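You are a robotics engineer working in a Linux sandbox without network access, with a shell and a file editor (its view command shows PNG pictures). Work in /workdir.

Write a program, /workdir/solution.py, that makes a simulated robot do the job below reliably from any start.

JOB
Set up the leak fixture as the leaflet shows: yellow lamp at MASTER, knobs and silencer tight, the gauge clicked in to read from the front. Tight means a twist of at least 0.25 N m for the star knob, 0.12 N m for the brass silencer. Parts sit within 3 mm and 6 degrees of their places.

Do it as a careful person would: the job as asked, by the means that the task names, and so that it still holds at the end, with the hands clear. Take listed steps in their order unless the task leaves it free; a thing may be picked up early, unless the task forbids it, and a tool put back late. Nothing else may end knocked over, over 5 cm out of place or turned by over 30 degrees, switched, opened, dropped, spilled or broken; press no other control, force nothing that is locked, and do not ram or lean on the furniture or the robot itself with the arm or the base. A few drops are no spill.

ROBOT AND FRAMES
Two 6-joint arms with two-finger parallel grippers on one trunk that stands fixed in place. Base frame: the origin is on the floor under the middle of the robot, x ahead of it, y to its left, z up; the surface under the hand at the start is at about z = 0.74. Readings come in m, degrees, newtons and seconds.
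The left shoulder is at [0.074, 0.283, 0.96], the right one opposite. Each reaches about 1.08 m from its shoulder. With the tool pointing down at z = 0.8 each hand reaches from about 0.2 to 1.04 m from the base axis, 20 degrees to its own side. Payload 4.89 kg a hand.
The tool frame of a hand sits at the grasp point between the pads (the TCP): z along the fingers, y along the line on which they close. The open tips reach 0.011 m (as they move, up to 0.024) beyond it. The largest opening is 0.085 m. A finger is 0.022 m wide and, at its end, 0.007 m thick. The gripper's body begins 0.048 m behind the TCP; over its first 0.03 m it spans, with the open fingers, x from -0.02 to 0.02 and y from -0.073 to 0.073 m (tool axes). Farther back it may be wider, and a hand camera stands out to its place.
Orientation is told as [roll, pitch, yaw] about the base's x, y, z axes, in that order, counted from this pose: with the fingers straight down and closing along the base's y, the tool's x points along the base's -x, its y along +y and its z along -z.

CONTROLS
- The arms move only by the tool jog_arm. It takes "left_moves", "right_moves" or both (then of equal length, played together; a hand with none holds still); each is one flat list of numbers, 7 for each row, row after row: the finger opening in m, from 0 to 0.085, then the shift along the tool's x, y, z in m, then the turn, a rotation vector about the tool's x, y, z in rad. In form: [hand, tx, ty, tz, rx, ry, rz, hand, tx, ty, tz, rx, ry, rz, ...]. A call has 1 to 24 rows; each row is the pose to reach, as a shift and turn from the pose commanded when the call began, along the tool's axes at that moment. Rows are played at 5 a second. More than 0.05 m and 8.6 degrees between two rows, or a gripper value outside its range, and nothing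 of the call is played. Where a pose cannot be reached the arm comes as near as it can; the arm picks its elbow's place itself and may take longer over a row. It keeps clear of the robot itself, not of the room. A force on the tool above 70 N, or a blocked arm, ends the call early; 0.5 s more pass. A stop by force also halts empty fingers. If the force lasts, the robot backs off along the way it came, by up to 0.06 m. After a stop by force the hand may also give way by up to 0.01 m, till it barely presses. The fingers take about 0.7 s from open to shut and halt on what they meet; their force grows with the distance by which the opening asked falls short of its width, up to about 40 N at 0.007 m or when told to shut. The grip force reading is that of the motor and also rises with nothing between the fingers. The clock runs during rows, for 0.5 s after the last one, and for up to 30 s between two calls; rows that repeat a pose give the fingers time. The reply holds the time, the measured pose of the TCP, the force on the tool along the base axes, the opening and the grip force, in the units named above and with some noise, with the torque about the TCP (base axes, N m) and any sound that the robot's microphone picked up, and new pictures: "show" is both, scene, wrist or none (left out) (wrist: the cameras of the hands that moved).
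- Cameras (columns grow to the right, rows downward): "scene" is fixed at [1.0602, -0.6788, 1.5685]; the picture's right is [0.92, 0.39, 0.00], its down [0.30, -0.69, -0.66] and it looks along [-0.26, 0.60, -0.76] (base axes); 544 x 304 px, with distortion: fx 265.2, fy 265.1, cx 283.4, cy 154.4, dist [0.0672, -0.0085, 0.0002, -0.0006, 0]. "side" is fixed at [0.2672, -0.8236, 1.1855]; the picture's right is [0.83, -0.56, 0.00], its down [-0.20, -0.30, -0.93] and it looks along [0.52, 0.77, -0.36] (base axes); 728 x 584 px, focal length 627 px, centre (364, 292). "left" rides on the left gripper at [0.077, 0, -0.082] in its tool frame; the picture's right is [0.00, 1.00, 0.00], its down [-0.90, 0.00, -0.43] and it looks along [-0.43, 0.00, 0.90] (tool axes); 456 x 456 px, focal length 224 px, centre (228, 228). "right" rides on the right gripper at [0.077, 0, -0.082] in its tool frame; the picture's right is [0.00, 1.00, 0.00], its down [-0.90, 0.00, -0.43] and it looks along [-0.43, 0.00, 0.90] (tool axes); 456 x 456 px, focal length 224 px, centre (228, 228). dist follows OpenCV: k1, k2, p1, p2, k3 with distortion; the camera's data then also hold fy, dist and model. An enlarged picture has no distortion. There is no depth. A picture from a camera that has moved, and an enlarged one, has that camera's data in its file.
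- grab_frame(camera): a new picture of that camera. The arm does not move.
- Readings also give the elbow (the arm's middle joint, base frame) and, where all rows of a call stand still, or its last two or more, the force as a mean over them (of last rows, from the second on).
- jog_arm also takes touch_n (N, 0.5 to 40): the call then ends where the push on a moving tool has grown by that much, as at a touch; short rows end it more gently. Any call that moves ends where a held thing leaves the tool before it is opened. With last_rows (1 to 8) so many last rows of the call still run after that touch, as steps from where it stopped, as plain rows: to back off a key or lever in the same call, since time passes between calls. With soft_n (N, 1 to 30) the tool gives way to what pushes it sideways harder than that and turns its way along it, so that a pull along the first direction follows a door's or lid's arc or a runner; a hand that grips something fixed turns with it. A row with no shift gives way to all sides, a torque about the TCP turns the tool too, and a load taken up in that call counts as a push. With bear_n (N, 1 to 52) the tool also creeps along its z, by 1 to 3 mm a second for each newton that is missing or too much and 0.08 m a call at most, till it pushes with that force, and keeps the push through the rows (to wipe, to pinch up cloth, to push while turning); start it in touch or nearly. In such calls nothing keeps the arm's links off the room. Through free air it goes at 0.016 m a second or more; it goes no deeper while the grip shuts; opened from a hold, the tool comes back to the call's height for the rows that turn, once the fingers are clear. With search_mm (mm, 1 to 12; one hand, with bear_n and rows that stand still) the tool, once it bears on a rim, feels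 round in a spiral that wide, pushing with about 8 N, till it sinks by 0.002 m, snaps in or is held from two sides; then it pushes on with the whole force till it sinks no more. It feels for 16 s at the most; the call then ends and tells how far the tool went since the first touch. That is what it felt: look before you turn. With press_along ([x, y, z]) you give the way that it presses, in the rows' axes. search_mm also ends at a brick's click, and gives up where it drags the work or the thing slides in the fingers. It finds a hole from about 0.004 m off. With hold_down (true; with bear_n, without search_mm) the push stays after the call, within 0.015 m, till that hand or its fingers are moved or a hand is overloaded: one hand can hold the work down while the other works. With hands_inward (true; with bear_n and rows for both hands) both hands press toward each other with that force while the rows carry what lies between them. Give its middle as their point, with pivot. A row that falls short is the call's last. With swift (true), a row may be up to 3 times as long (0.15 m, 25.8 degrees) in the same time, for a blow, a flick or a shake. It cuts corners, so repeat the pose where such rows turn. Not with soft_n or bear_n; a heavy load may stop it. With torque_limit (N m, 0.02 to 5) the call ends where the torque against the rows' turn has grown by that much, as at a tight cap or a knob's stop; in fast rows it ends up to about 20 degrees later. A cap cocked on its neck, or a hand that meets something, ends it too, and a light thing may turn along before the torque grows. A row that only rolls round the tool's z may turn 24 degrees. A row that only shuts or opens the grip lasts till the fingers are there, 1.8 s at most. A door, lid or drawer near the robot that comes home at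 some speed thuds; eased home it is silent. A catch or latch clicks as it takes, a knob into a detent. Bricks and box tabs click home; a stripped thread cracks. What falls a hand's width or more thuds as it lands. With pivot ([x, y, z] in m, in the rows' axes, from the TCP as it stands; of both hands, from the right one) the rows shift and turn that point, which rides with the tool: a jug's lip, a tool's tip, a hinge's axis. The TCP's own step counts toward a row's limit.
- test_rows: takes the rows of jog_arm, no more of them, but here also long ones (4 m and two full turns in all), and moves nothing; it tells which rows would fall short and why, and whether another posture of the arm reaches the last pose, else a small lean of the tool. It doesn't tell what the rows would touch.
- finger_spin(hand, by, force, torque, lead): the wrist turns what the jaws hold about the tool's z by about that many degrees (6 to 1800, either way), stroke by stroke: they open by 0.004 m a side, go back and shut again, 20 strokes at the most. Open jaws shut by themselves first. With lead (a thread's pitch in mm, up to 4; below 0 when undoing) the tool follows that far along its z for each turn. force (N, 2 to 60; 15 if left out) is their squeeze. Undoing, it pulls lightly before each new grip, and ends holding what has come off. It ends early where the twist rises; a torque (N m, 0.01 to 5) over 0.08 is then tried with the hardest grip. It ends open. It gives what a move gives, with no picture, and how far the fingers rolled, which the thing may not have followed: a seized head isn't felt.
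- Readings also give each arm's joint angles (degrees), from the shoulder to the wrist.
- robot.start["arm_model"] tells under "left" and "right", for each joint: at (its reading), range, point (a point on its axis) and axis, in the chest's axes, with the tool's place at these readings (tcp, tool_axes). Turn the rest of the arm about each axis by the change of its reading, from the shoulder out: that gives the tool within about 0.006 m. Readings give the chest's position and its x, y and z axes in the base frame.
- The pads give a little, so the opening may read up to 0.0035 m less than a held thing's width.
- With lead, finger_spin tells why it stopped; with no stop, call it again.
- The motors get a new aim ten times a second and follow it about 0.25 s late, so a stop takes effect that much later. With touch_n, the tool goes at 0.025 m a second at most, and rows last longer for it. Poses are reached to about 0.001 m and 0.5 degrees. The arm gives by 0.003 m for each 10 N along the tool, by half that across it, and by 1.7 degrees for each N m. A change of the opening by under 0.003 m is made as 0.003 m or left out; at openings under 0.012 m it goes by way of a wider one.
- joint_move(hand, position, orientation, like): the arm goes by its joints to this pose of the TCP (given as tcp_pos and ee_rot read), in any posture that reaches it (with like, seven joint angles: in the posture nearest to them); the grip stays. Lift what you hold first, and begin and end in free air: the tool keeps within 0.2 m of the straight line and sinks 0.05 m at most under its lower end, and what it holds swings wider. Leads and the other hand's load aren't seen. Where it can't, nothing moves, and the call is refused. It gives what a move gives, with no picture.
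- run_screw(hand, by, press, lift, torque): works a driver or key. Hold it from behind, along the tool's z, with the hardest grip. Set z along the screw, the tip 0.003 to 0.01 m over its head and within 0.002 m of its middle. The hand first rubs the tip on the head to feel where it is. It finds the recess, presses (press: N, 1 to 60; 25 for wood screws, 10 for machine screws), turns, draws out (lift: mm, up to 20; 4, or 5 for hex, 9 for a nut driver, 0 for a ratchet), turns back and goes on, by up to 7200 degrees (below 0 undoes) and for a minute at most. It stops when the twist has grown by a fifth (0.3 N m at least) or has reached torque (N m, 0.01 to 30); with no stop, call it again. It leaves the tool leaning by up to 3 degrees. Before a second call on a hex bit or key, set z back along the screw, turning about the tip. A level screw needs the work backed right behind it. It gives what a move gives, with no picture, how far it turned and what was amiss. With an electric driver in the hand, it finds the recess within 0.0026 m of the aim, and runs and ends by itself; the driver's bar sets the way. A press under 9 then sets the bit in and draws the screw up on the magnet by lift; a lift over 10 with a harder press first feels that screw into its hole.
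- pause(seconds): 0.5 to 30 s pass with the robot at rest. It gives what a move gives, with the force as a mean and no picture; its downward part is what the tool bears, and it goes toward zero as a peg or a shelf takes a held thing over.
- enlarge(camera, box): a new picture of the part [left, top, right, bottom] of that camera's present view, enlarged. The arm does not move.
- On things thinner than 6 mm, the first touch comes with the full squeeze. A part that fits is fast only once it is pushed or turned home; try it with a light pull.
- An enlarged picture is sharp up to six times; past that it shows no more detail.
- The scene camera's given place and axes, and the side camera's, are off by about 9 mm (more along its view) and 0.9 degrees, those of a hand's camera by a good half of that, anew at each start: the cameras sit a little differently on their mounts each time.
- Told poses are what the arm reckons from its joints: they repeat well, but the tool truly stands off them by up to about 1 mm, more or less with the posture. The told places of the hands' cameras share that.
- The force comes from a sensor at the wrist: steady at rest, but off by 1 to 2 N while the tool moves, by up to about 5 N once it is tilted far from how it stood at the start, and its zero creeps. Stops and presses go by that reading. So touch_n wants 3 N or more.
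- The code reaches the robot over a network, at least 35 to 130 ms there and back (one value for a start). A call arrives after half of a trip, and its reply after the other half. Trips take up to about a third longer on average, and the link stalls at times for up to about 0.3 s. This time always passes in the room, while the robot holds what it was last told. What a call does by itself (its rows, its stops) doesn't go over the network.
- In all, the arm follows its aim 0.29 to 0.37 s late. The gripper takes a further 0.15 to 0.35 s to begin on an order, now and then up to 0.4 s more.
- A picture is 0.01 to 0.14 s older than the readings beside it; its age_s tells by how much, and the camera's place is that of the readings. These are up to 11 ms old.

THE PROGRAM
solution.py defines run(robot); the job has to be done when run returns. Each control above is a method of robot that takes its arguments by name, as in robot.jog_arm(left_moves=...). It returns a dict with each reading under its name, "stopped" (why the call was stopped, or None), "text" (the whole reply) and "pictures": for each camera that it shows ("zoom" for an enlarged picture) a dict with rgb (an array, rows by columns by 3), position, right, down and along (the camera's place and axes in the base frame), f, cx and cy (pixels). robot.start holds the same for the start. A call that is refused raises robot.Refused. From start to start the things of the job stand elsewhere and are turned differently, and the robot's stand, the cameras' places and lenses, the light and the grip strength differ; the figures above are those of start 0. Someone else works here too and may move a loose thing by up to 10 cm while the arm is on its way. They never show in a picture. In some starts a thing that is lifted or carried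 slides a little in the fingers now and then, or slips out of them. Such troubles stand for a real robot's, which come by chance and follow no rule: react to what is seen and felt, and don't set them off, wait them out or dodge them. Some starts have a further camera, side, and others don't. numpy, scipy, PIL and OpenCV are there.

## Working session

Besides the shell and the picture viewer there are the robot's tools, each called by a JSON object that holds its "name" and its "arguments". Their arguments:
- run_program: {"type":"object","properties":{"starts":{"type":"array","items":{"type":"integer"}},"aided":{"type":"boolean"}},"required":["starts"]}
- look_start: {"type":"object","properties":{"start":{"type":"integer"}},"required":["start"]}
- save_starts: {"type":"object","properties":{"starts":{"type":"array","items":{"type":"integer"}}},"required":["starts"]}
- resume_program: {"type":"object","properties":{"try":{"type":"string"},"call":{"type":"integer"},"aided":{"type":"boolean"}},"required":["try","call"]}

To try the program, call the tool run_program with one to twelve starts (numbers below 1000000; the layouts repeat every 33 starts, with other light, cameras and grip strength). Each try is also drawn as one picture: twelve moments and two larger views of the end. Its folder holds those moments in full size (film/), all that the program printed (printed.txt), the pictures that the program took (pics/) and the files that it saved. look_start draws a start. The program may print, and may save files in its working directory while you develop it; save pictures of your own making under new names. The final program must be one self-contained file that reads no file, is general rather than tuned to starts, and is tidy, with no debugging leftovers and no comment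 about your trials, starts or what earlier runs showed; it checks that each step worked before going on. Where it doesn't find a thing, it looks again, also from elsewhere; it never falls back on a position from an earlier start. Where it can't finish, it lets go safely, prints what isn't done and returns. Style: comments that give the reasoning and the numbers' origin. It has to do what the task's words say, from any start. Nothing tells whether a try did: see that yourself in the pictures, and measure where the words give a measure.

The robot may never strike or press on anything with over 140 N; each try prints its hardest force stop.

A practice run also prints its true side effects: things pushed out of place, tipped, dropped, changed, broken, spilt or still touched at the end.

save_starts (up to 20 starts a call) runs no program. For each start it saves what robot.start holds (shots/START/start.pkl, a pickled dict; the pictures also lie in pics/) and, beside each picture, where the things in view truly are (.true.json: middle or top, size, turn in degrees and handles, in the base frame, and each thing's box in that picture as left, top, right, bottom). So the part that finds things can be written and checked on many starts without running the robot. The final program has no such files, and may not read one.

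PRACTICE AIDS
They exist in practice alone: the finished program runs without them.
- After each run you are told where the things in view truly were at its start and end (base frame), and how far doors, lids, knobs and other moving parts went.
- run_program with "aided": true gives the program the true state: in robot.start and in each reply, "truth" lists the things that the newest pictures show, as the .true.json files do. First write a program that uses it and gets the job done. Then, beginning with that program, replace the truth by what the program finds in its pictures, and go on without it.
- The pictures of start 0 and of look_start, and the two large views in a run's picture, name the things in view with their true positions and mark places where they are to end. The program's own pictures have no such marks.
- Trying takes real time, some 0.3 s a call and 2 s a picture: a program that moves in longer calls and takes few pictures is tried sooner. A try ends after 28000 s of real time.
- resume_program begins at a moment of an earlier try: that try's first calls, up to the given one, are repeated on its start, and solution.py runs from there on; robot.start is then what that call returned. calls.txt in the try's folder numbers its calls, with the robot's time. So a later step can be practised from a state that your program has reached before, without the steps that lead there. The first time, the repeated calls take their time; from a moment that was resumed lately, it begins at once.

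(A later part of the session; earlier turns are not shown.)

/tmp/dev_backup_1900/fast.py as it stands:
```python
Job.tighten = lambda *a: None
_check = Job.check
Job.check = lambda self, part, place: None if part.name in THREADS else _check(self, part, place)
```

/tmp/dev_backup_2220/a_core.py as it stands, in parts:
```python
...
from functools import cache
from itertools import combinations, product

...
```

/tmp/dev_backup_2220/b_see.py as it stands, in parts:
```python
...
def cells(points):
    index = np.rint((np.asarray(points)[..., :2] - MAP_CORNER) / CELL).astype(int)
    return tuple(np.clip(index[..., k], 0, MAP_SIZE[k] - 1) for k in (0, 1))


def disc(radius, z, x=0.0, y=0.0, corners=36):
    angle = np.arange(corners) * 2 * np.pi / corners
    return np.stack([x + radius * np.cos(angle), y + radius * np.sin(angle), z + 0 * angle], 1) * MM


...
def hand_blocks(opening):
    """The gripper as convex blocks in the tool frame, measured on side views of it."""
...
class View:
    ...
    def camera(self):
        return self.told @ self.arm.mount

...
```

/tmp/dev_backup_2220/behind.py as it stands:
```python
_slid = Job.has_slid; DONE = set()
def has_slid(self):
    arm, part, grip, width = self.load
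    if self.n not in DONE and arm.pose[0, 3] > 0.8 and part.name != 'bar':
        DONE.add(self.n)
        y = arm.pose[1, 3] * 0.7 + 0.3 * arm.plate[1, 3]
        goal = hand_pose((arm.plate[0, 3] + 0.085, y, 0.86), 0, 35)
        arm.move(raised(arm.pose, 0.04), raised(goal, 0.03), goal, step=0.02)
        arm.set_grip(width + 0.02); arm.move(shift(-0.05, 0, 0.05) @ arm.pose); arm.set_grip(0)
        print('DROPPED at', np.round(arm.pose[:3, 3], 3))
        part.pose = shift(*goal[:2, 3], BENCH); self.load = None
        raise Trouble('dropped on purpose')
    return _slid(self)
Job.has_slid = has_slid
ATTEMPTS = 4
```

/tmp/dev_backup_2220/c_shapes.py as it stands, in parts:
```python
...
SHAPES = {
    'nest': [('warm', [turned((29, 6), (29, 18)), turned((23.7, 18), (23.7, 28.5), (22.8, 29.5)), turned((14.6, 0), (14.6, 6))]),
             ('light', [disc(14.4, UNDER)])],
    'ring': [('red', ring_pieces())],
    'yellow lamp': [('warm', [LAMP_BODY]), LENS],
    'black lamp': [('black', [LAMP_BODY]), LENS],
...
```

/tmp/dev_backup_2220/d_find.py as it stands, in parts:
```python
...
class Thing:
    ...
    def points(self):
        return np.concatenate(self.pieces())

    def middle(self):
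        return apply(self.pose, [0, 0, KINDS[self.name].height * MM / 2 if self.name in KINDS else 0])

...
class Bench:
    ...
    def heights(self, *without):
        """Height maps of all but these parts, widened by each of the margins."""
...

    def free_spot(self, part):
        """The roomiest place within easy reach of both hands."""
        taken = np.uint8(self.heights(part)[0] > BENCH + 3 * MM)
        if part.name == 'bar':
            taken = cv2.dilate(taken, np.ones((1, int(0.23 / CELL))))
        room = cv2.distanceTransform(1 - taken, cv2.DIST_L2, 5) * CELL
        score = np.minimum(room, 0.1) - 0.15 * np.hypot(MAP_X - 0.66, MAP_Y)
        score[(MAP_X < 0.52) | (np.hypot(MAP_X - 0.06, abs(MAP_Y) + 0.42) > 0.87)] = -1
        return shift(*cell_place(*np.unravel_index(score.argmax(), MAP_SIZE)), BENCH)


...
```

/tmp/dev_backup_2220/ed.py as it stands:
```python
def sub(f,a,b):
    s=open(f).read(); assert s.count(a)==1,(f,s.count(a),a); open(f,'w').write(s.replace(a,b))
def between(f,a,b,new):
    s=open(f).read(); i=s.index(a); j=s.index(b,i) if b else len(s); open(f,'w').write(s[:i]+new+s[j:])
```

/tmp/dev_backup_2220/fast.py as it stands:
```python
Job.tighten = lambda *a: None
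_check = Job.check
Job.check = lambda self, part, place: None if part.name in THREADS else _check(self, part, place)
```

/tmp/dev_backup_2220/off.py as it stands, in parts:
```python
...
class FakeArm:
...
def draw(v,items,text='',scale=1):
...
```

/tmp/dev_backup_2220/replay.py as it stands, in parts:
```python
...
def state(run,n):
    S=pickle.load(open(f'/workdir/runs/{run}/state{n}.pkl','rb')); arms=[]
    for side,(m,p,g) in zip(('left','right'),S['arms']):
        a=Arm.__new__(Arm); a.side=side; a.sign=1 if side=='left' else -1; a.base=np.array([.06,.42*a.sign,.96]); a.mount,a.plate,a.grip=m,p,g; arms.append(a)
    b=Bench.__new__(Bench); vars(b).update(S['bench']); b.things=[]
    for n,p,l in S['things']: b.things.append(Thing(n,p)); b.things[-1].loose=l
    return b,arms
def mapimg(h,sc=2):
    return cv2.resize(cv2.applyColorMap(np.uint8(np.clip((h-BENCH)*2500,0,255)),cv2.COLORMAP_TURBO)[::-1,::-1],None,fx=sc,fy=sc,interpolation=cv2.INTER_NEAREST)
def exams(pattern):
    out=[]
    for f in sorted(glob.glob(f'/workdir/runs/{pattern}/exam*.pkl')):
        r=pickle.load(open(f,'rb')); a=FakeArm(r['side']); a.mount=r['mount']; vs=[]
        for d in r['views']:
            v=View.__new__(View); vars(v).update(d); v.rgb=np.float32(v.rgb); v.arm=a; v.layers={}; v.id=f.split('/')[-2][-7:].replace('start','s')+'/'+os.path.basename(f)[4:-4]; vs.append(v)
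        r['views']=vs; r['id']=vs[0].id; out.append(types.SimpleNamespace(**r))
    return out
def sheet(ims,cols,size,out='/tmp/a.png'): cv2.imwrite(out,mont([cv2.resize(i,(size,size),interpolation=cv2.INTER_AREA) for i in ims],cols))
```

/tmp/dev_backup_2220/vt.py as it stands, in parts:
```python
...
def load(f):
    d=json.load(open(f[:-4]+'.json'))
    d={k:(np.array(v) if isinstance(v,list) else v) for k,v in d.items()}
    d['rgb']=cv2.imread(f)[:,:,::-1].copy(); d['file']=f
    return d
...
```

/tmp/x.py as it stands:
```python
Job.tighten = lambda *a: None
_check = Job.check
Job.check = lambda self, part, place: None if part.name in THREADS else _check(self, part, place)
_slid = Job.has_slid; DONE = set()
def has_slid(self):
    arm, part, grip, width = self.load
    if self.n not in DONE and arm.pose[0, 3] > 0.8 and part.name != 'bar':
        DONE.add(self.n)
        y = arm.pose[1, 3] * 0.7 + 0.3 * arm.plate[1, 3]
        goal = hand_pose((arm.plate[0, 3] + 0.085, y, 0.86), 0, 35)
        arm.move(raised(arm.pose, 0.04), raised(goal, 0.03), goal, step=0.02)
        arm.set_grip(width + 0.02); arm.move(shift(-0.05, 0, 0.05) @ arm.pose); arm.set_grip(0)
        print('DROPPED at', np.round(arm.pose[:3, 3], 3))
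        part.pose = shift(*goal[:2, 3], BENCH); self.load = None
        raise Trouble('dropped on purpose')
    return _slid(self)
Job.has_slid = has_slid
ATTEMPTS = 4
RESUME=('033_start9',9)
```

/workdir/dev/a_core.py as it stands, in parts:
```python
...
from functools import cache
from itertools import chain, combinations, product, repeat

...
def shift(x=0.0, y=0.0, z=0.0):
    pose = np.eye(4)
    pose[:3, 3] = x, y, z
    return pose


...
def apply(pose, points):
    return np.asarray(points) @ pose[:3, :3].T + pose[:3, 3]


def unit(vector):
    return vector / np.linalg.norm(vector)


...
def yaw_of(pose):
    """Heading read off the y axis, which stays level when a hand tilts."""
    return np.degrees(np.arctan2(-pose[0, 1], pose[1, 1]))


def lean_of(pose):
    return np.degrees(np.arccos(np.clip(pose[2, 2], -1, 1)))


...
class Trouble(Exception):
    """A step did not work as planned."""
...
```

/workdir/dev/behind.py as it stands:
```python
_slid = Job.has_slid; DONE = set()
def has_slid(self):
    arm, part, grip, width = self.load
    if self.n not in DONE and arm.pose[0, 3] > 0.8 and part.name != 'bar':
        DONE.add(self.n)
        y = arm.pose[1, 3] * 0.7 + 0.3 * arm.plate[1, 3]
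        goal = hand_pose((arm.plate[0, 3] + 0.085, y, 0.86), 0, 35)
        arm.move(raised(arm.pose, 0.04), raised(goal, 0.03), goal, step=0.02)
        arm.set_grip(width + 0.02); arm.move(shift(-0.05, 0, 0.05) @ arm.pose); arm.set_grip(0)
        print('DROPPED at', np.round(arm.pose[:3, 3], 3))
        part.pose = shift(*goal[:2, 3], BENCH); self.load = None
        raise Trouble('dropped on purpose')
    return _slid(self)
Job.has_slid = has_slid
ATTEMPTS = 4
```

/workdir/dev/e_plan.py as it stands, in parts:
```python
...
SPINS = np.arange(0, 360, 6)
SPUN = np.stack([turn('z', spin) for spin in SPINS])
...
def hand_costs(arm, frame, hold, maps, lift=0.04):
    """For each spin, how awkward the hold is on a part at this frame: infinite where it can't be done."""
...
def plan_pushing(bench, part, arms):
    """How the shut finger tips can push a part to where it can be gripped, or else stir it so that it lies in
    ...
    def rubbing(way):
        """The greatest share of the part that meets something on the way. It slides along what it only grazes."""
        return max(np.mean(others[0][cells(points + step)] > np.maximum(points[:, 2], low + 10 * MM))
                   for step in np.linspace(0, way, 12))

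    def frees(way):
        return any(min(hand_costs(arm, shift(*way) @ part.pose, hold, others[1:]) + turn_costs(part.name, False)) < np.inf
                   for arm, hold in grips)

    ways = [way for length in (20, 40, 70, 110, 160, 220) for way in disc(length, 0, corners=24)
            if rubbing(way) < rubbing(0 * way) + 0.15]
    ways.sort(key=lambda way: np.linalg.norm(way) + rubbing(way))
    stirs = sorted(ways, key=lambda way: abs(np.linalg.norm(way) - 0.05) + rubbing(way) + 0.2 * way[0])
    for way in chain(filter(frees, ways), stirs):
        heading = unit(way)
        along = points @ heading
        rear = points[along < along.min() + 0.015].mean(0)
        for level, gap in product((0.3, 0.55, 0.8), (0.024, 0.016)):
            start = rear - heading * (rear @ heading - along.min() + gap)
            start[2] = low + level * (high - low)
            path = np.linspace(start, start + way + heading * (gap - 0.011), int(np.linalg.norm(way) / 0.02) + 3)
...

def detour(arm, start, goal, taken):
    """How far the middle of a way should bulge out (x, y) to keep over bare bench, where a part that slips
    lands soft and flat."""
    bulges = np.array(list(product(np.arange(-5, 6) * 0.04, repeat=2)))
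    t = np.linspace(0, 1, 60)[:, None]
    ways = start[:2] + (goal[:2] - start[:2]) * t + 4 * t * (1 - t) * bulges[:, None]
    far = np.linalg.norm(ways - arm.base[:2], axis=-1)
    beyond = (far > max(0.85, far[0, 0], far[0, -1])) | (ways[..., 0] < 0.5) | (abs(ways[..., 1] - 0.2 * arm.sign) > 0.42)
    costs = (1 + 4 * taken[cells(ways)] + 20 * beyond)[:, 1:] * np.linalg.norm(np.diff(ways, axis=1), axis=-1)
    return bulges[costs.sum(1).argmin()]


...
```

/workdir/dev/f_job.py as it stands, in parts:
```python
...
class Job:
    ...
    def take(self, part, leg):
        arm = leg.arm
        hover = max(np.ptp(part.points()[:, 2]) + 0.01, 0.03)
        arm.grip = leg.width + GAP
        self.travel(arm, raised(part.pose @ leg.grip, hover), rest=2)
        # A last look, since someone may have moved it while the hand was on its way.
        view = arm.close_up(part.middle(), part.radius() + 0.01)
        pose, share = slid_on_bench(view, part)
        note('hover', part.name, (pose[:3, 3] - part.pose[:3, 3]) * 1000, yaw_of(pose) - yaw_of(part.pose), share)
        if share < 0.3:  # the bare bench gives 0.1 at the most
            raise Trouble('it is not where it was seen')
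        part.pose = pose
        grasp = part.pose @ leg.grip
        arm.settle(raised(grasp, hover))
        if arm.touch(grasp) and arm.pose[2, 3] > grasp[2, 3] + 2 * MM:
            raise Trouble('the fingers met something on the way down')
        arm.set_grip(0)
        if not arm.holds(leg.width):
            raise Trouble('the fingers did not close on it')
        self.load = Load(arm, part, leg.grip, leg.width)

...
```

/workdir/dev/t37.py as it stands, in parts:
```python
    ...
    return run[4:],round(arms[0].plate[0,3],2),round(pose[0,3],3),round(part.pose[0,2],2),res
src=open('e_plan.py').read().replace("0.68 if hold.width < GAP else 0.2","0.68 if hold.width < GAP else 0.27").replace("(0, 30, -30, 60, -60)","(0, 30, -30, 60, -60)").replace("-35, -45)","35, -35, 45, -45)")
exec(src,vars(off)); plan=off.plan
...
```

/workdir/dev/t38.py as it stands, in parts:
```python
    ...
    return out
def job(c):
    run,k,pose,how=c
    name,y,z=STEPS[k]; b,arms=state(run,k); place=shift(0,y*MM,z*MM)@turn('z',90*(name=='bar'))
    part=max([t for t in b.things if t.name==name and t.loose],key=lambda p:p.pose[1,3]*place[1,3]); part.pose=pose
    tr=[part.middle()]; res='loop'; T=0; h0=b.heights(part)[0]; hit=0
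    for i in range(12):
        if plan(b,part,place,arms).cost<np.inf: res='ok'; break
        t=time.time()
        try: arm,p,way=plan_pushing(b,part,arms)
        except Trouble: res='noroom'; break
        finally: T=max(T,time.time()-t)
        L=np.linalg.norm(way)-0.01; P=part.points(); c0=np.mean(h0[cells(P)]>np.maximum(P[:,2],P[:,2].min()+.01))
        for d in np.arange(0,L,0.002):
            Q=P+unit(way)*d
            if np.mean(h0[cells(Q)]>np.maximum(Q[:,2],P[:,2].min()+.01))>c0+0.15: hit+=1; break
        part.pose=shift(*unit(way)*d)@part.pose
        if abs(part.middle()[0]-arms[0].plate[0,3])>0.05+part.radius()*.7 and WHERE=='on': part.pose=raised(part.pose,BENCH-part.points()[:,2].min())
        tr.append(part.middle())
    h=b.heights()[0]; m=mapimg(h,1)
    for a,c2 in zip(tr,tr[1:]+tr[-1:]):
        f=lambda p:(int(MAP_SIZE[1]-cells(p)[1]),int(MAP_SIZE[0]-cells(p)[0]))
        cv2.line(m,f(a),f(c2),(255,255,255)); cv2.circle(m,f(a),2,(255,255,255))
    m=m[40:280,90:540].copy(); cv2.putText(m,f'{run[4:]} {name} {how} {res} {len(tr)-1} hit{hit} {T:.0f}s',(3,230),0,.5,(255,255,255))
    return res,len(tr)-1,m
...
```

View /tmp/h_other_on.png

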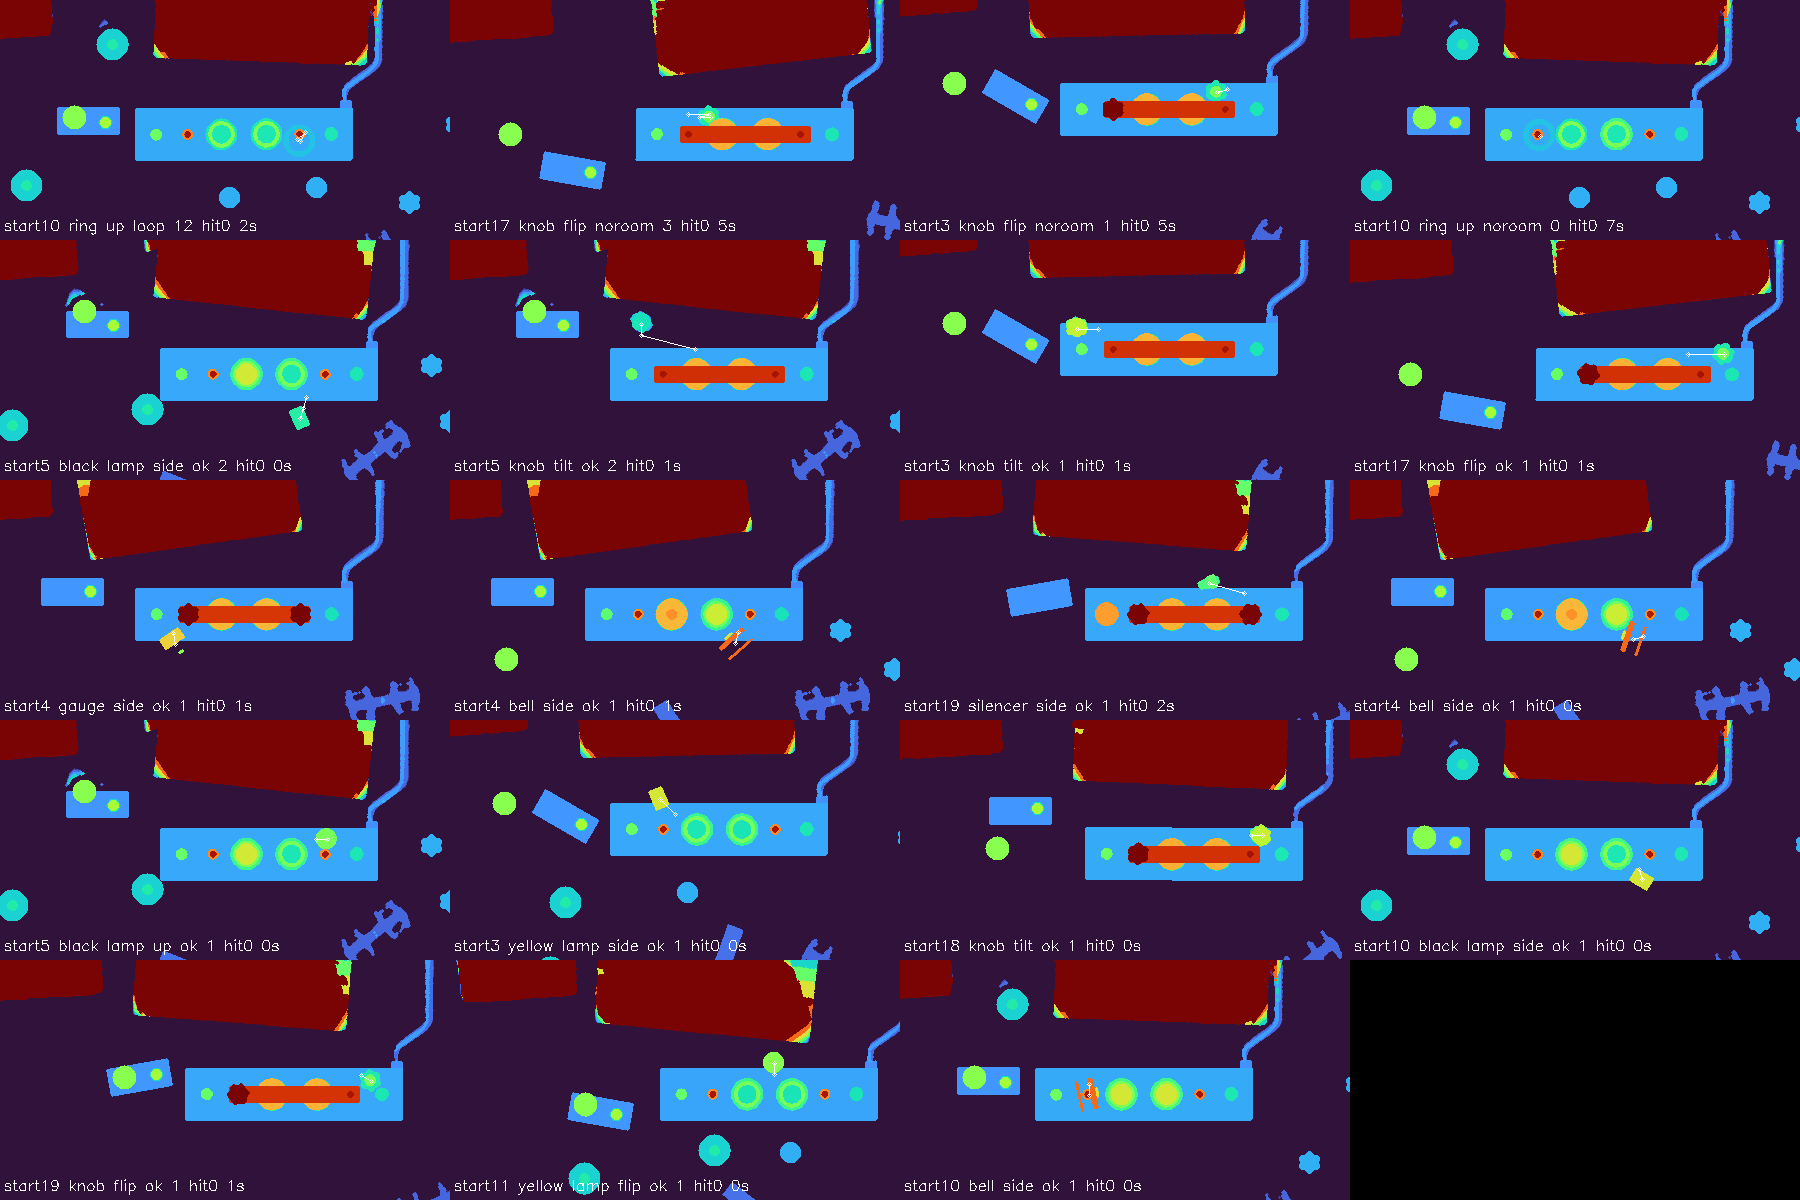

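```bash
cd /workdir/dev; python3 - <<'E'
from ed import *
sub('e_plan.py','''    ways.sort(key=lambda way: np.linalg.norm(way) + rubbing(way))
''','''    ways.sort(key=lambda way: np.linalg.norm(way) + 0.7 * way[0] + rubbing(way))  # rather to the front than the back
''')
E
sed -i 's/^ATTEMPTS = 4/ATTEMPTS = 3/' behind.py; (cat fast.py behind.py; printf "RESUME=('033_start9',9)\n") > /tmp/x.py; ./mk /tmp/x.py
```

```text
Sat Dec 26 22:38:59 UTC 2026
```

{"name": "resume_program", "arguments": {"try": "033_start9", "call": 232, "aided": true}}

```text
start 9: the program ran to its end; ended at 716 s after 112 calls; force stops 0; side effects: none; picture: runs/036_start9/film.png
truly, at the start (base frame, m): nylon nest middle [0.554, 0.196, 0.755], turned 98.0 degrees; seal ring middle [0.625, -0.307, 0.754], turned -95.0 degrees; master marker lamp middle [0.726, -0.077, 0.753], turned -73.0 degrees; test bell middle [0.688, 0.408, 0.758], turned 87.0 degrees; nylon nest middle [0.584, -0.008, 0.755], turned 53.0 degrees; seal ring middle [0.618, -0.396, 0.754], turned -95.0 degrees; marker lamp middle [0.74, 0.03, 0.753], turned 114.0 degrees; test bell middle [0.791, 0.232, 0.758], turned 0.0 degrees; clamp bar middle [0.648, -0.238, 0.747], turned 0.0 degrees; star knob middle [0.707, -0.394, 0.752], turned -120.0 degrees; star knob middle [0.815, -0.323, 0.752], turned 67.0 degrees; pressure gauge middle [1.018, 0.39, 0.761], turned -39.0 degrees; brass silencer middle [0.921, 0.227, 0.773], turned -85.0 degrees; fittings holder middle [0.918, 0.263, 0.75], turned -85.0 degrees; seal rest middle [0.621, -0.351, 0.746], turned -95.0 degrees
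truly, at the end (base frame, m): nylon nest middle [0.89, -0.005, 0.77], turned 93.0 degrees; seal ring middle [0.89, -0.005, 0.776], turned -76.0 degrees; master marker lamp middle [0.891, -0.005, 0.787], turned -62.0 degrees; test bell middle [0.89, -0.005, 0.797], turned 39.0 degrees; nylon nest middle [0.89, -0.095, 0.77], turned 71.0 degrees; seal ring middle [0.889, -0.095, 0.776], turned -109.0 degrees; marker lamp middle [0.89, -0.095, 0.787], turned 126.0 degrees; test bell middle [0.889, -0.094, 0.797], turned -25.0 degrees; clamp bar middle [0.891, -0.05, 0.822], turned 90.0 degrees; star knob middle [0.707, -0.394, 0.752], turned -120.0 degrees; star knob middle [0.962, 0.024, 0.755], turned 146.0 degrees; pressure gauge middle [1.018, 0.39, 0.761], turned -39.0 degrees; brass silencer middle [0.921, 0.227, 0.773], turned -85.0 degrees; seal rest middle [0.621, -0.351, 0.746], turned -95.0 degrees
[455.8] ===== knob 112 
STATE 9 call 232
[460.9] inspect knob [ 0.812 -0.32   0.74 ] [ 0.8145 -0.3229  0.74  ] -22.78 0.00 0.91 | truth-believed [ 3. -3.  0.] yaw 67.0 tilt 0
[460.9] leg 9.30 right -4.78 20.00 False 
[464.8] hover knob [-0.1  0.4  0. ] -0.04 0.85 | truth-believed [ 0.5 -0.1  0. ] yaw 67.0 tilt 0
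DROPPED at [0.924 0.028 0.91 ]
knob: dropped on purpose
[510.3] inspect knob [0.9743 0.0273 0.74  ] [0.9666 0.0246 0.74  ] -10.38 0.00 0.16 | truth-believed [-12.3  -4.3   3. ] yaw 153.0 tilt 45
[513.6] hunt knob [0.9743 0.0273 0.765 ] [0.958 0.024 0.765] 
[520.0] examine knob [1.  0.  0.8] -169.73 45.58 0.60 [array([0.966, 0.024, 0.765]), array([0.958, 0.026, 0.765])] | truth-believed [-1.  -0.6 -0.1] yaw 153.0 tilt 45
[542.5] pushed [ 16.5 -28.6   0. ] [ 17.2 -28. ] 
[547.6] hunt knob [0.9751 0.004  0.765 ] [0.958 0.026 0.765] 
[554.0] examine knob [1.  0.  0.8] -113.36 48.57 0.59 [array([0.964, 0.026, 0.765]), array([0.958, 0.028, 0.765])] | truth-believed [-1.1 -0.9 -0.5] yaw 157.0 tilt 48
[576.4] pushed [ 8.5 31.9  0. ] [ 8.8 30.6] 
[581.6] hunt knob [0.9682 0.0464 0.765 ] [0.958 0.024 0.765] 
[588.0] examine knob [1.  0.  0.8] -171.36 45.19 0.60 [array([0.966, 0.024, 0.765]), array([0.958, 0.026, 0.765])] | truth-believed [-1.  -0.6 -0. ] yaw 152.0 tilt 45
[608.5] pushed [ 8.5 31.9  0. ] [ 8.9 31.2] 
[613.6] hunt knob [0.9692 0.0455 0.765 ] [0.958 0.024 0.765] 
[620.0] examine knob [1.  0.  0.8] -120.32 45.31 0.60 [array([0.966, 0.024, 0.765]), array([0.958, 0.026, 0.765])] | truth-believed [-0.8 -1.1 -0.1] yaw 150.0 tilt 45
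[642.2] pushed [ 8.5 31.9  0. ] [ 9.2 30.8] 
[647.4] hunt knob [0.9693 0.0457 0.765 ] [0.958 0.026 0.765] 
[653.8] examine knob [1.  0.  0.8] -122.25 45.41 0.61 [array([0.966, 0.024, 0.765]), array([0.958, 0.028, 0.765])] | truth-believed [-0.8 -1.3 -0.1] yaw 148.0 tilt 45
[675.3] pushed [ 8.5 31.9  0. ] [ 8.8 30.7] 
[683.6] hunt knob [0.969  0.0458 0.765 ] [0.958 0.026 0.765] 
[690.0] examine knob [1.  0.  0.8] -124.15 45.99 0.59 [array([0.966, 0.024, 0.765]), array([0.958, 0.028, 0.765])] | truth-believed [-0.6 -0.8 -0.2] yaw 146.0 tilt 45
[690.0] leg 18.79 left -1.47 15.99 False 
[703.3] hover knob [ 0.3 -0.2  0. ] -0.57 0.24 | truth-believed [-0.6 -0.8 -0.2] yaw 146.0 tilt 45
knob: it is not where it was seen
Stopped: the knob could not be fitted. Not done: knob, knob, gauge, silencer
```

```bash
cd /workdir/dev; cat > /tmp/p.py <<'E'
import sys; sys.path.insert(0,'/workdir/dev')
from replay import *
b,arms=state('033_start9',9)
part=max([t for t in b.things if t.name=='knob'],key=lambda p:p.pose[1,3])
ims=[]
for r in exams('036_start9')[:5]:
    part.pose=r.pose; P=part.points()
    arm,pose,way=plan_pushing(b,part,arms)
    tipP=apply(pose,hand_blocks(0)[4]); tipQ=apply(pose,hand_blocks(0)[7])
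    T=np.r_[tipP,tipQ]; lowc=T[T[:,2]<T[:,2].min()+.001].mean(0)
    print('mid',part.middle()*1000,'z',P[:,2].min()*1000,P[:,2].max()*1000,'axis',r.pose[:3,2]*100,'| tip',lowc*1000,'yaw',yaw_of(pose),'tilt',180-lean_of(pose),'way',way*1000)
    ims+=[draw(v,[(r.pose,SHAPES['knob'])]) for v in r.views]
sheet(ims[:6],3,456)
E
python3 /tmp/p.py
```

```text
mid [963.   23.6 755.1] z 740.0 775.7827277180893 axis [-71.  -8.  70.] | tip [936.2  60.8 767.9] yaw 6.000000000000001 tilt 20.0 way [ 16.5 -28.6   0. ]
mid [962.1  24.9 755.5] z 740.0 776.2720365887468 axis [-75.   -0.9  66.2] | tip [945.4 -17.5 768.3] yaw -12.000000000000032 tilt 20.0 way [ 8.5 31.9  0. ]
mid [963.   23.6 755. ] z 740.0 775.6274318924329 axis [-70.7  -5.5  70.5] | tip [946.4 -18.9 767.8] yaw -12.000000000000032 tilt 20.0 way [ 8.5 31.9  0. ]
mid [962.8  24.1 755.1] z 740.0 775.6988384554528 axis [-71.1  -2.1  70.3] | tip [946.2 -18.1 767.9] yaw -12.000000000000032 tilt 20.0 way [ 8.5 31.9  0. ]
mid [962.8  24.3 755.1] z 740.0 775.7376860955999 axis [-71.2   0.   70.2] | tip [946.4 -17.7 767.9] yaw -12.000000000000032 tilt 20.0 way [ 8.5 31.9  0. ]
```

View /tmp/a.png

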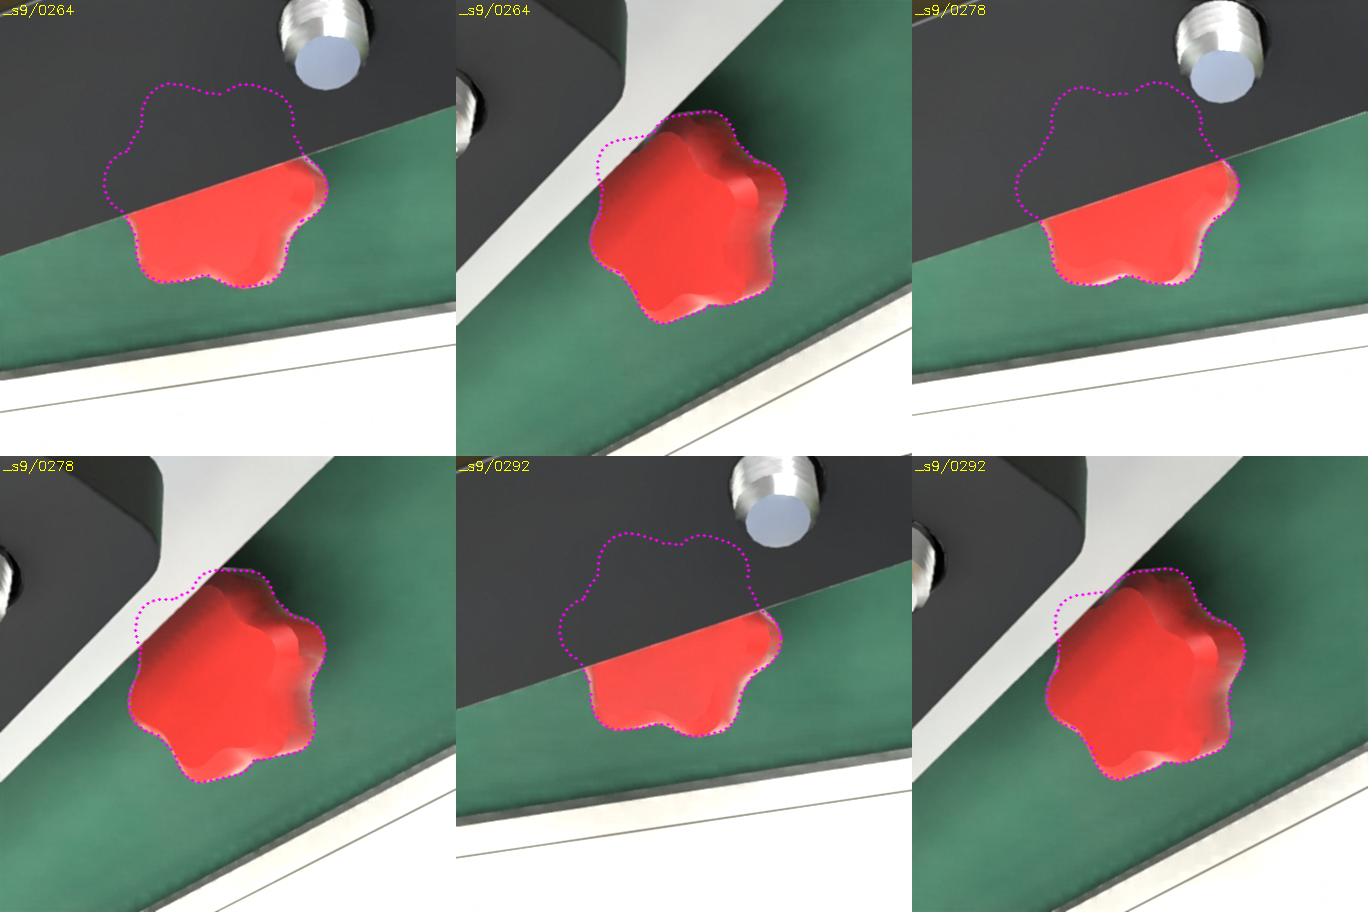

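```bash
cd /workdir/dev; python3 - <<'E'
from ed import *
between('e_plan.py','    ways = [way for length in (20, 40, 70','def detour','''    ways = [way for length in (25, 45, 75, 110, 160, 220) for way in disc(length, 0, corners=24)
            if rubbing(way) < rubbing(0 * way) + 0.15]
    ways.sort(key=lambda way: np.linalg.norm(way) + 0.7 * way[0] + rubbing(way))  # rather to the front than the back
    stirs = sorted(ways, key=lambda way: abs(np.linalg.norm(way) - 0.05) + 0.2 * way[0] + rubbing(way))
    # Pushed near its top, a part only rocks.
    for way, level, gap in product([*filter(frees, ways), *stirs], (0.25, 0.55), (0.024, 0.016)):
        heading = unit(way)
        along = points @ heading
        rear = points[along < along.min() + 0.015].mean(0)
        start = rear - heading * (rear @ heading - along.min() + gap)
        start[2] = low + level * (high - low)
        path = np.linspace(start, start + way + heading * (gap - 0.008), int(np.linalg.norm(way) / 0.02) + 3)
        if (others[1][cells(path)] > start[2]).any():
            continue
        costs = np.zeros((len(tips), len(SPINS)))
        for point, maps in zip(path, [everything] + len(path) * [others]):
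            for row, (arm, tip) in zip(costs, tips):
                if row.min() < np.inf:
                    row += hand_costs(arm, shift(*point), tip, maps)
        if costs.min() < np.inf:
            best, spin = np.unravel_index(costs.argmin(), costs.shape)
            return tips[best][0], shift(*start) @ SPUN[spin] @ tips[best][1].pose, path[-1] - start
    raise Trouble('there is no room to grip it')


''')
sub('a_core.py','import chain, combinations, product, repeat','import combinations, product')
sub('d_find.py','''    def free_spot(self, part):''','''    def in_sight(self, view, part):
        """The share of the part that nothing else hides from the camera."""
        rays = np.linspace(part.points(), view.camera()[:3, 3], 40)[2:]
        return np.mean((self.heights(part)[0][cells(rays)] < rays[..., 2]).all(0))

    def free_spot(self, part):''')
sub('f_job.py','if share < 0.3:  # the bare bench gives 0.1 at the most','if share < 0.3 * self.bench.in_sight(view, part):  # the bare bench gives 0.1 at the most')
sub('f_job.py',"yaw_of(pose) - yaw_of(part.pose), share)","yaw_of(pose) - yaw_of(part.pose), self.bench.in_sight(view, part), share)")
E
./mk; python3 /tmp/p.py; time (timeout 280 python3 t38.py 60 1 other behind; timeout 250 python3 t38.py 80 1 other on)
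```

```text
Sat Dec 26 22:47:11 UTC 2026
mid [963.   23.6 755.1] z 740.0 775.7827277180893 axis [-71.  -8.  70.] | tip [957.2  66.7 748.3] yaw -5.999999999999997 tilt 20.0 way [  0. -61.   0.]
mid [962.1  24.9 755.5] z 740.0 776.2720365887468 axis [-75.   -0.9  66.2] | tip [946.4  66.6 748.4] yaw -0.0 tilt 20.0 way [ 10.6 -39.6   0. ]
mid [963.   23.6 755. ] z 740.0 775.6274318924329 axis [-70.7  -5.5  70.5] | tip [957.2  66.7 748.2] yaw -5.999999999999997 tilt 20.0 way [  0. -61.   0.]
mid [962.8  24.1 755.1] z 740.0 775.6988384554528 axis [-71.1  -2.1  70.3] | tip [957.6  67.  748.2] yaw -5.999999999999997 tilt 20.0 way [  0. -61.   0.]
mid [962.8  24.3 755.1] z 740.0 775.7376860955999 axis [-71.2   0.   70.2] | tip [957.4  67.1 748.3] yaw -5.999999999999997 tilt 20.0 way [  0. -61.   0.]
['other', 'behind'] [(('loop', 12), 1), (('noroom', 0), 6), (('noroom', 1), 2), (('noroom', 2), 2), (('ok', 0), 38), (('ok', 1), 8), (('ok', 2), 3)]
['other', 'on'] [(('noroom', 0), 3), (('noroom', 1), 2), (('noroom', 2), 1), (('ok', 0), 61), (('ok', 1), 10), (('ok', 2), 3)]
real	1m17.847s
user	2m15.366s
sys	0m1.627s
```

```bash
cd /workdir/dev; sed 's/^def job(c):/def slope(b):\n    d=cv2.distanceTransform(np.uint8(b.clutter>0.012),cv2.DIST_L2,5)*CELL; b.clutter=np.where((MAP_X>0.95)\&(abs(MAP_Y)<0.3),np.minimum(b.clutter,0.012+1.8*d),b.clutter).astype(np.float32)\ndef job(c):/; s/; part.pose=pose$/; part.pose=pose; slope(b)/' t38.py > /tmp/t39.py; PYTHONPATH=. timeout 280 python3 /tmp/t39.py 60 1 other behind; (cat fast.py behind.py; printf "RESUME=('033_start9',9)\n") > /tmp/x.py; ./mk /tmp/x.py
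```

```text
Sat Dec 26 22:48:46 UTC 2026Traceback (most recent call last):
  File "/tmp/t39.py", line 2, in <module>
    from replay import *
  File "/workdir/dev/replay.py", line 2, in <module>
    from off import *
  File "/workdir/dev/off.py", line 3, in <module>
    for f in ('a_core','b_see','c_shapes','d_find','e_plan'): exec(open('/workdir/dev/'+f+'.py').read())
                                                              ~~~~^^^^^^^^^^^^^^^^^^^^^^^^^^^^^^^^^^^^^^
  File "<string>", line 15, in <module>
ModuleNotFoundError: No module named 'cv2'
```

{"name": "resume_program", "arguments": {"try": "033_start9", "call": 232, "aided": true}}

```text
start 9: the program ran to its end; ended at 735 s after 125 calls; force stops 0; side effects: none; picture: runs/037_start9/film.png
truly, at the start (base frame, m): nylon nest middle [0.554, 0.196, 0.755], turned 98.0 degrees; seal ring middle [0.625, -0.307, 0.754], turned -95.0 degrees; master marker lamp middle [0.726, -0.077, 0.753], turned -73.0 degrees; test bell middle [0.688, 0.408, 0.758], turned 87.0 degrees; nylon nest middle [0.584, -0.008, 0.755], turned 53.0 degrees; seal ring middle [0.618, -0.396, 0.754], turned -95.0 degrees; marker lamp middle [0.74, 0.03, 0.753], turned 114.0 degrees; test bell middle [0.791, 0.232, 0.758], turned 0.0 degrees; clamp bar middle [0.648, -0.238, 0.747], turned 0.0 degrees; star knob middle [0.707, -0.394, 0.752], turned -120.0 degrees; star knob middle [0.815, -0.323, 0.752], turned 67.0 degrees; pressure gauge middle [1.018, 0.39, 0.761], turned -39.0 degrees; brass silencer middle [0.921, 0.227, 0.773], turned -85.0 degrees; fittings holder middle [0.918, 0.263, 0.75], turned -85.0 degrees; seal rest middle [0.621, -0.351, 0.746], turned -95.0 degrees
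truly, at the end (base frame, m): nylon nest middle [0.89, -0.005, 0.77], turned 93.0 degrees; seal ring middle [0.89, -0.005, 0.776], turned -76.0 degrees; master marker lamp middle [0.891, -0.005, 0.787], turned -62.0 degrees; test bell middle [0.89, -0.005, 0.797], turned 39.0 degrees; nylon nest middle [0.89, -0.095, 0.77], turned 71.0 degrees; seal ring middle [0.889, -0.095, 0.776], turned -109.0 degrees; marker lamp middle [0.89, -0.095, 0.787], turned 126.0 degrees; test bell middle [0.889, -0.094, 0.797], turned -25.0 degrees; clamp bar middle [0.891, -0.05, 0.822], turned 90.0 degrees; star knob middle [0.978, -0.117, 0.755], turned -103.0 degrees; star knob middle [0.89, 0.062, 0.847], turned -43.0 degrees; pressure gauge middle [1.018, 0.39, 0.761], turned -39.0 degrees; brass silencer middle [0.921, 0.227, 0.773], turned -85.0 degrees; seal rest middle [0.621, -0.351, 0.746], turned -95.0 degrees
5.8 58.9  0. ] [ 8.6 28.8] 
[546.5] hunt knob [0.9778 0.0704 0.765 ] [0.968 0.056 0.765] 
[552.7] examine knob [1.  0.1 0.8] 136.59 46.26 0.79 [array([0.968, 0.056, 0.765]), array([0.968, 0.058, 0.765])] | truth-believed [-0.8 -0.5  0.2] yaw 3.0 tilt 45
[573.0] pushed [15.8 58.9  0. ] [15.4 58.1] 
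[578.2] hunt knob [0.9826 0.0922 0.765 ] [0.978 0.094 0.765] 
[584.6] examine knob [1.  0.1 0.8] 31.22 45.53 0.88 [array([0.976, 0.094, 0.765]), array([0.978, 0.096, 0.765])] | truth-believed [-1.2 -0.7  0.2] yaw 4.0 tilt 45
[584.6] leg 12.35 left 119.31 55.25 False 
[602.9] hover knob [-0.4  0.2  0. ] 0.77 1.00 0.93 | truth-believed [-1.2 -0.7  0.2] yaw 4.0 tilt 45
[616.6] in hand knob [ 1.1 -0.5  0.5] 0.32 0.87 1.02 | truth-believed [-0.5 -0.3 -0.5] yaw 18.0 tilt 1
[618.9] in hand knob [ 0.1  0.3 -0.2] 0.16 0.87 0.31 | truth-believed [-0.8  0.  -0.7] yaw 18.0 tilt 1
   [623.1] left p=[889.   63.9 868.8] w=36.7 gf=43.6 F=[ 1.3 -1.1  1.3] M=[ 0.06  0.15 -0.05] stop=stopped in row 5 (left hand): the force on the tool changed by as much as was asked; the c heard=None
[623.1] above its depth 0.80 
[623.1] above its depth 0.80 
   [626.6] left p=[890.4  64.4 868.8] w=36.7 gf=44.2 F=[ 1.4 -1.5  0.1] M=[ 0.02  0.09 -0.03] stop=stopped in row 1 (left hand): the force on the tool changed by as much as was asked; the c heard=None
[626.6] pull True 0.00 
[631.5] ===== knob -112 
STATE 10 call 310
[643.2] inspect knob [ 0.704 -0.392  0.74 ] [ 0.7064 -0.3935  0.74  ] 30.34 0.00 0.92 | truth-believed [ 3. -2.  0.] yaw -120.0 tilt 0
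[643.2] leg 6.19 right -11.66 0.00 False 
[646.8] hover knob [-0.1  0.   0. ] -0.04 1.00 0.95 | truth-believed [ 0.6 -0.5  0. ] yaw -120.0 tilt 0
DROPPED at [ 0.924 -0.127  0.909]
knob: dropped on purpose
[678.8] inspect knob [ 0.9743 -0.1275  0.74  ] [ 0.9777 -0.1169  0.74  ] -7.65 0.00 0.14 | truth-believed [ 3.7 10.5  3. ] yaw -103.0 tilt 45
[682.1] hunt knob [ 0.9743 -0.1275  0.765 ] [ 0.972 -0.114  0.765] 
[691.1] examine knob [ 1.  -0.1  0.8] -10.95 43.32 0.77 [array([ 0.972, -0.108,  0.765]), array([ 0.968, -0.122,  0. | truth-believed [ 0.2 -1.   0.1] yaw -103.0 tilt 45
knob: there is no room to grip it
[707.0] hunt knob [ 0.9778 -0.116   0.765 ] [ 0.97  -0.112  0.765] 
[716.0] examine knob [ 1.  -0.1  0.8] 168.91 43.15 0.77 [array([ 0.972, -0.108,  0.765]), array([ 0.968, -0.12 ,  0. | truth-believed [-0.1 -0.9  0.1] yaw -103.0 tilt 45
knob: there is no room to grip it
Stopped: the knob could not be fitted. Not done: knob, gauge, silencer
```

```bash
cd /workdir/dev; cp /tmp/t39.py t39.py; timeout 280 python3 t39.py 60 1 other behind; cat > /tmp/p2.py <<'E'
import sys; sys.path.insert(0,'/workdir/dev')
from replay import *
ims=[]
for r in exams('037_start9')[-1:]:
    ims+=[draw(v,[(r.pose,SHAPES['knob'])]) for v in r.views]
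f=sorted(glob.glob('/workdir/runs/037_start9/pics/*right*.png'))
ims+=[cv2.imread(x) for x in f[-3:]]
b,arms=state('033_start9',10); m=mapimg(b.heights()[0],3); ims.append(m[220:900,800:1480])
sheet(ims,3,600)
E
python3 /tmp/p2.py
```

```text
['other', 'behind'] [(('loop', 12), 3), (('noroom', 0), 1), (('noroom', 1), 3), (('noroom', 2), 2), (('ok', 0), 44), (('ok', 1), 6), (('ok', 2), 1)]
```

View /tmp/a.png

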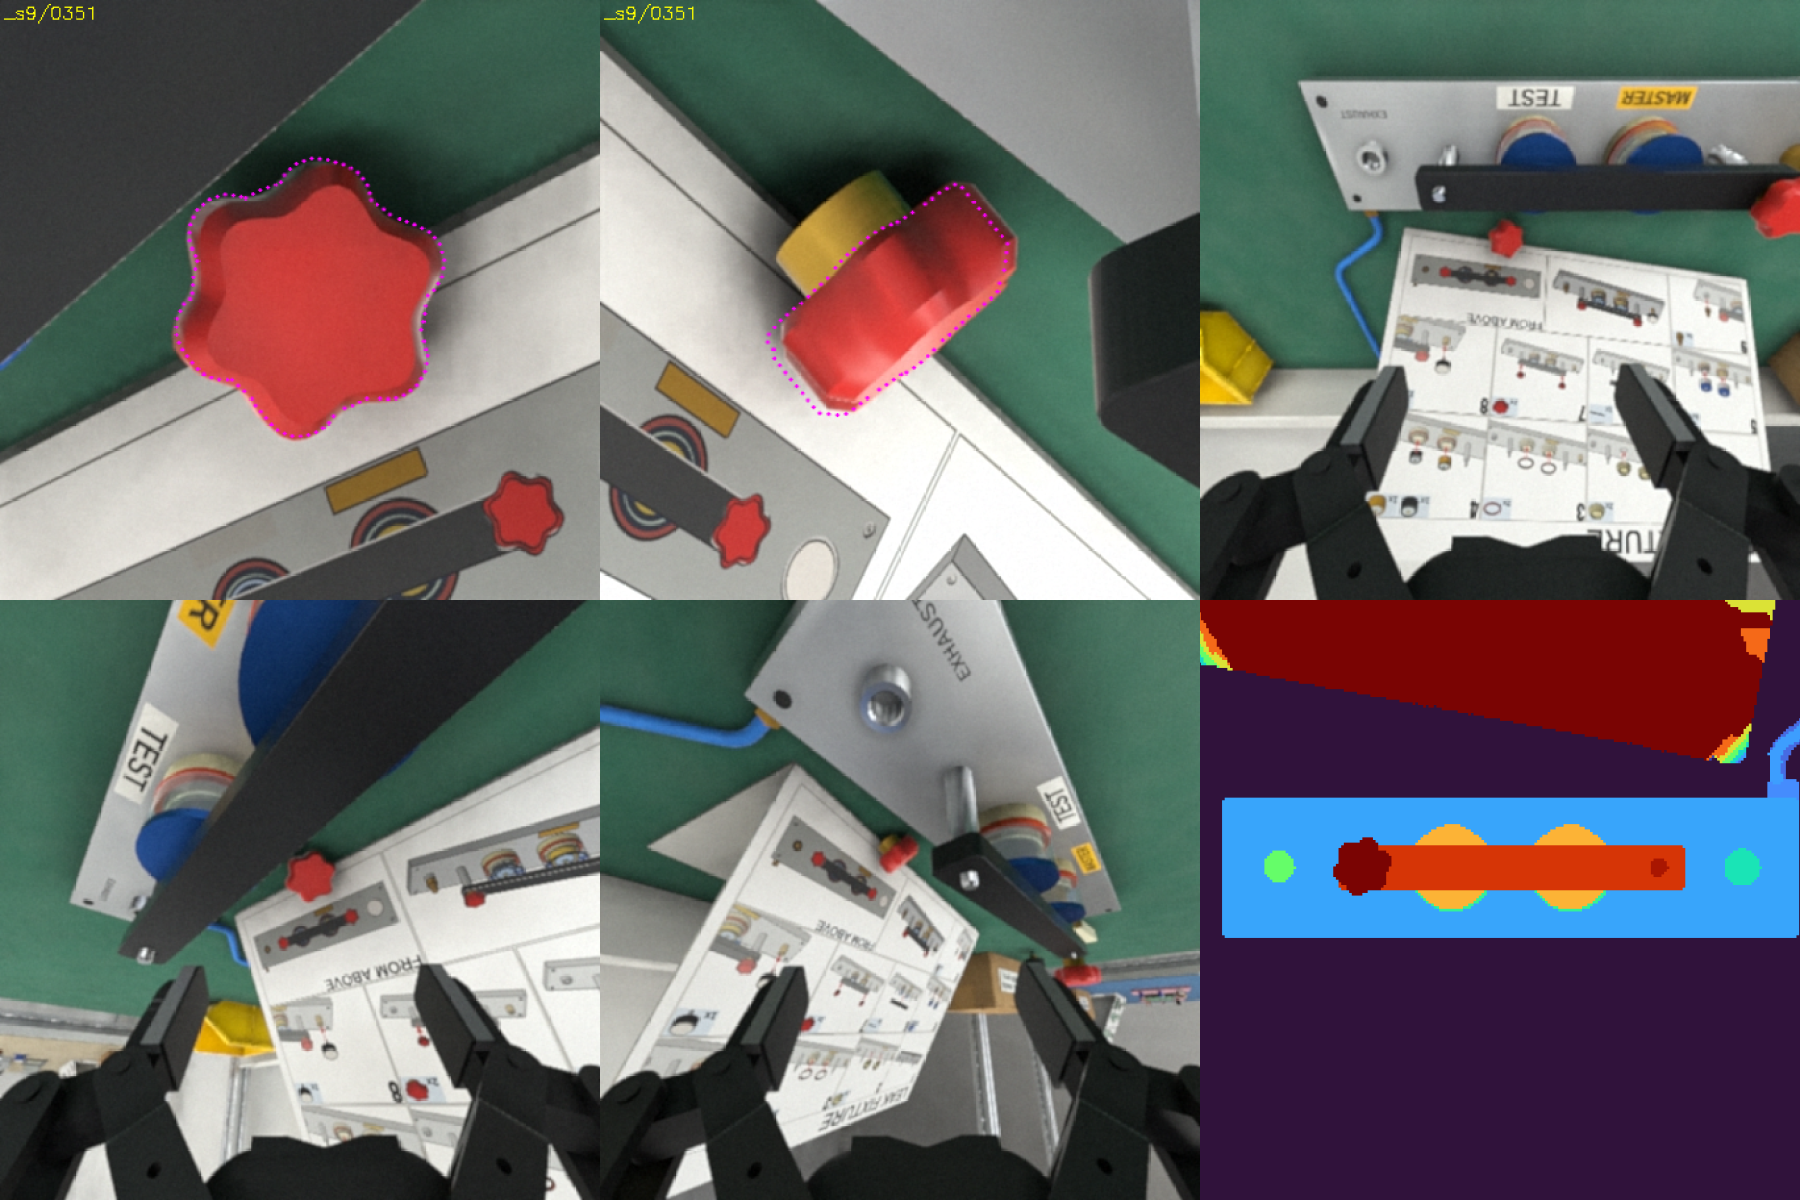

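```bash
cd /workdir/dev; cat > /tmp/p3.py <<'E'
import sys; sys.path.insert(0,'/workdir/dev')
from replay import *
b,arms=state('033_start9',10)
f=sorted(glob.glob('/workdir/runs/037_start9/pics/*right*.png'))[-3:]
a=FakeArm('right'); a.mount=arms[1].mount
V=[load(x,a) for x in f]
def ray(v,u,w,ox,oy):
    p=np.array([u-ox,w-oy])*456/600; C=v.camera(); return C[:3,3],C[:3,:3]@np.r_[(p-v.centre)/v.focal,1]
def onz(r,z): return r[0]+r[1]*(z-r[0][2])/r[1][2]
def tri(*rs):
    A=[np.eye(3)-np.outer(unit(d),unit(d)) for o,d in rs]; return np.linalg.solve(sum(A),sum(x@o for x,(o,d) in zip(A,rs)))
c1=tri(ray(V[0],1404,229,1200,0),ray(V[1],236,914,0,600),ray(V[2],797,782,600,600)); print('corner',c1*1000)
c2=onz(ray(V[0],1746,280,1200,0),c1[2]); print('other',c2*1000); e=unit(c2-c1)
for c,r in ((c1,ray(V[0],1381,355,1200,0)),(c2,ray(V[0],1769,460,1200,0)),(c1,ray(V[2],602,1085,600,600)),(c1,ray(V[1],297,1140,0,600))):
    p=r[0]+r[1]*((c-r[0])@e)/(r[1]@e); d=p-c; print(p*1000,'slope',np.degrees(np.arctan2(d[2],np.hypot(*d[:2]))))
E
python3 /tmp/p3.py
```

```text
corner [ 969.4 -217.9  750.3]
other [1041.4  184.8  750.3]
[1020.9 -227.1  871.7] slope 66.68783034541445
[1141.8  166.8  925.5] slope 59.77910969132568
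[1099.  -241.1  927.8] slope 53.435498917505406
[1062.  -234.5  928.7] slope 62.20026082765882
```

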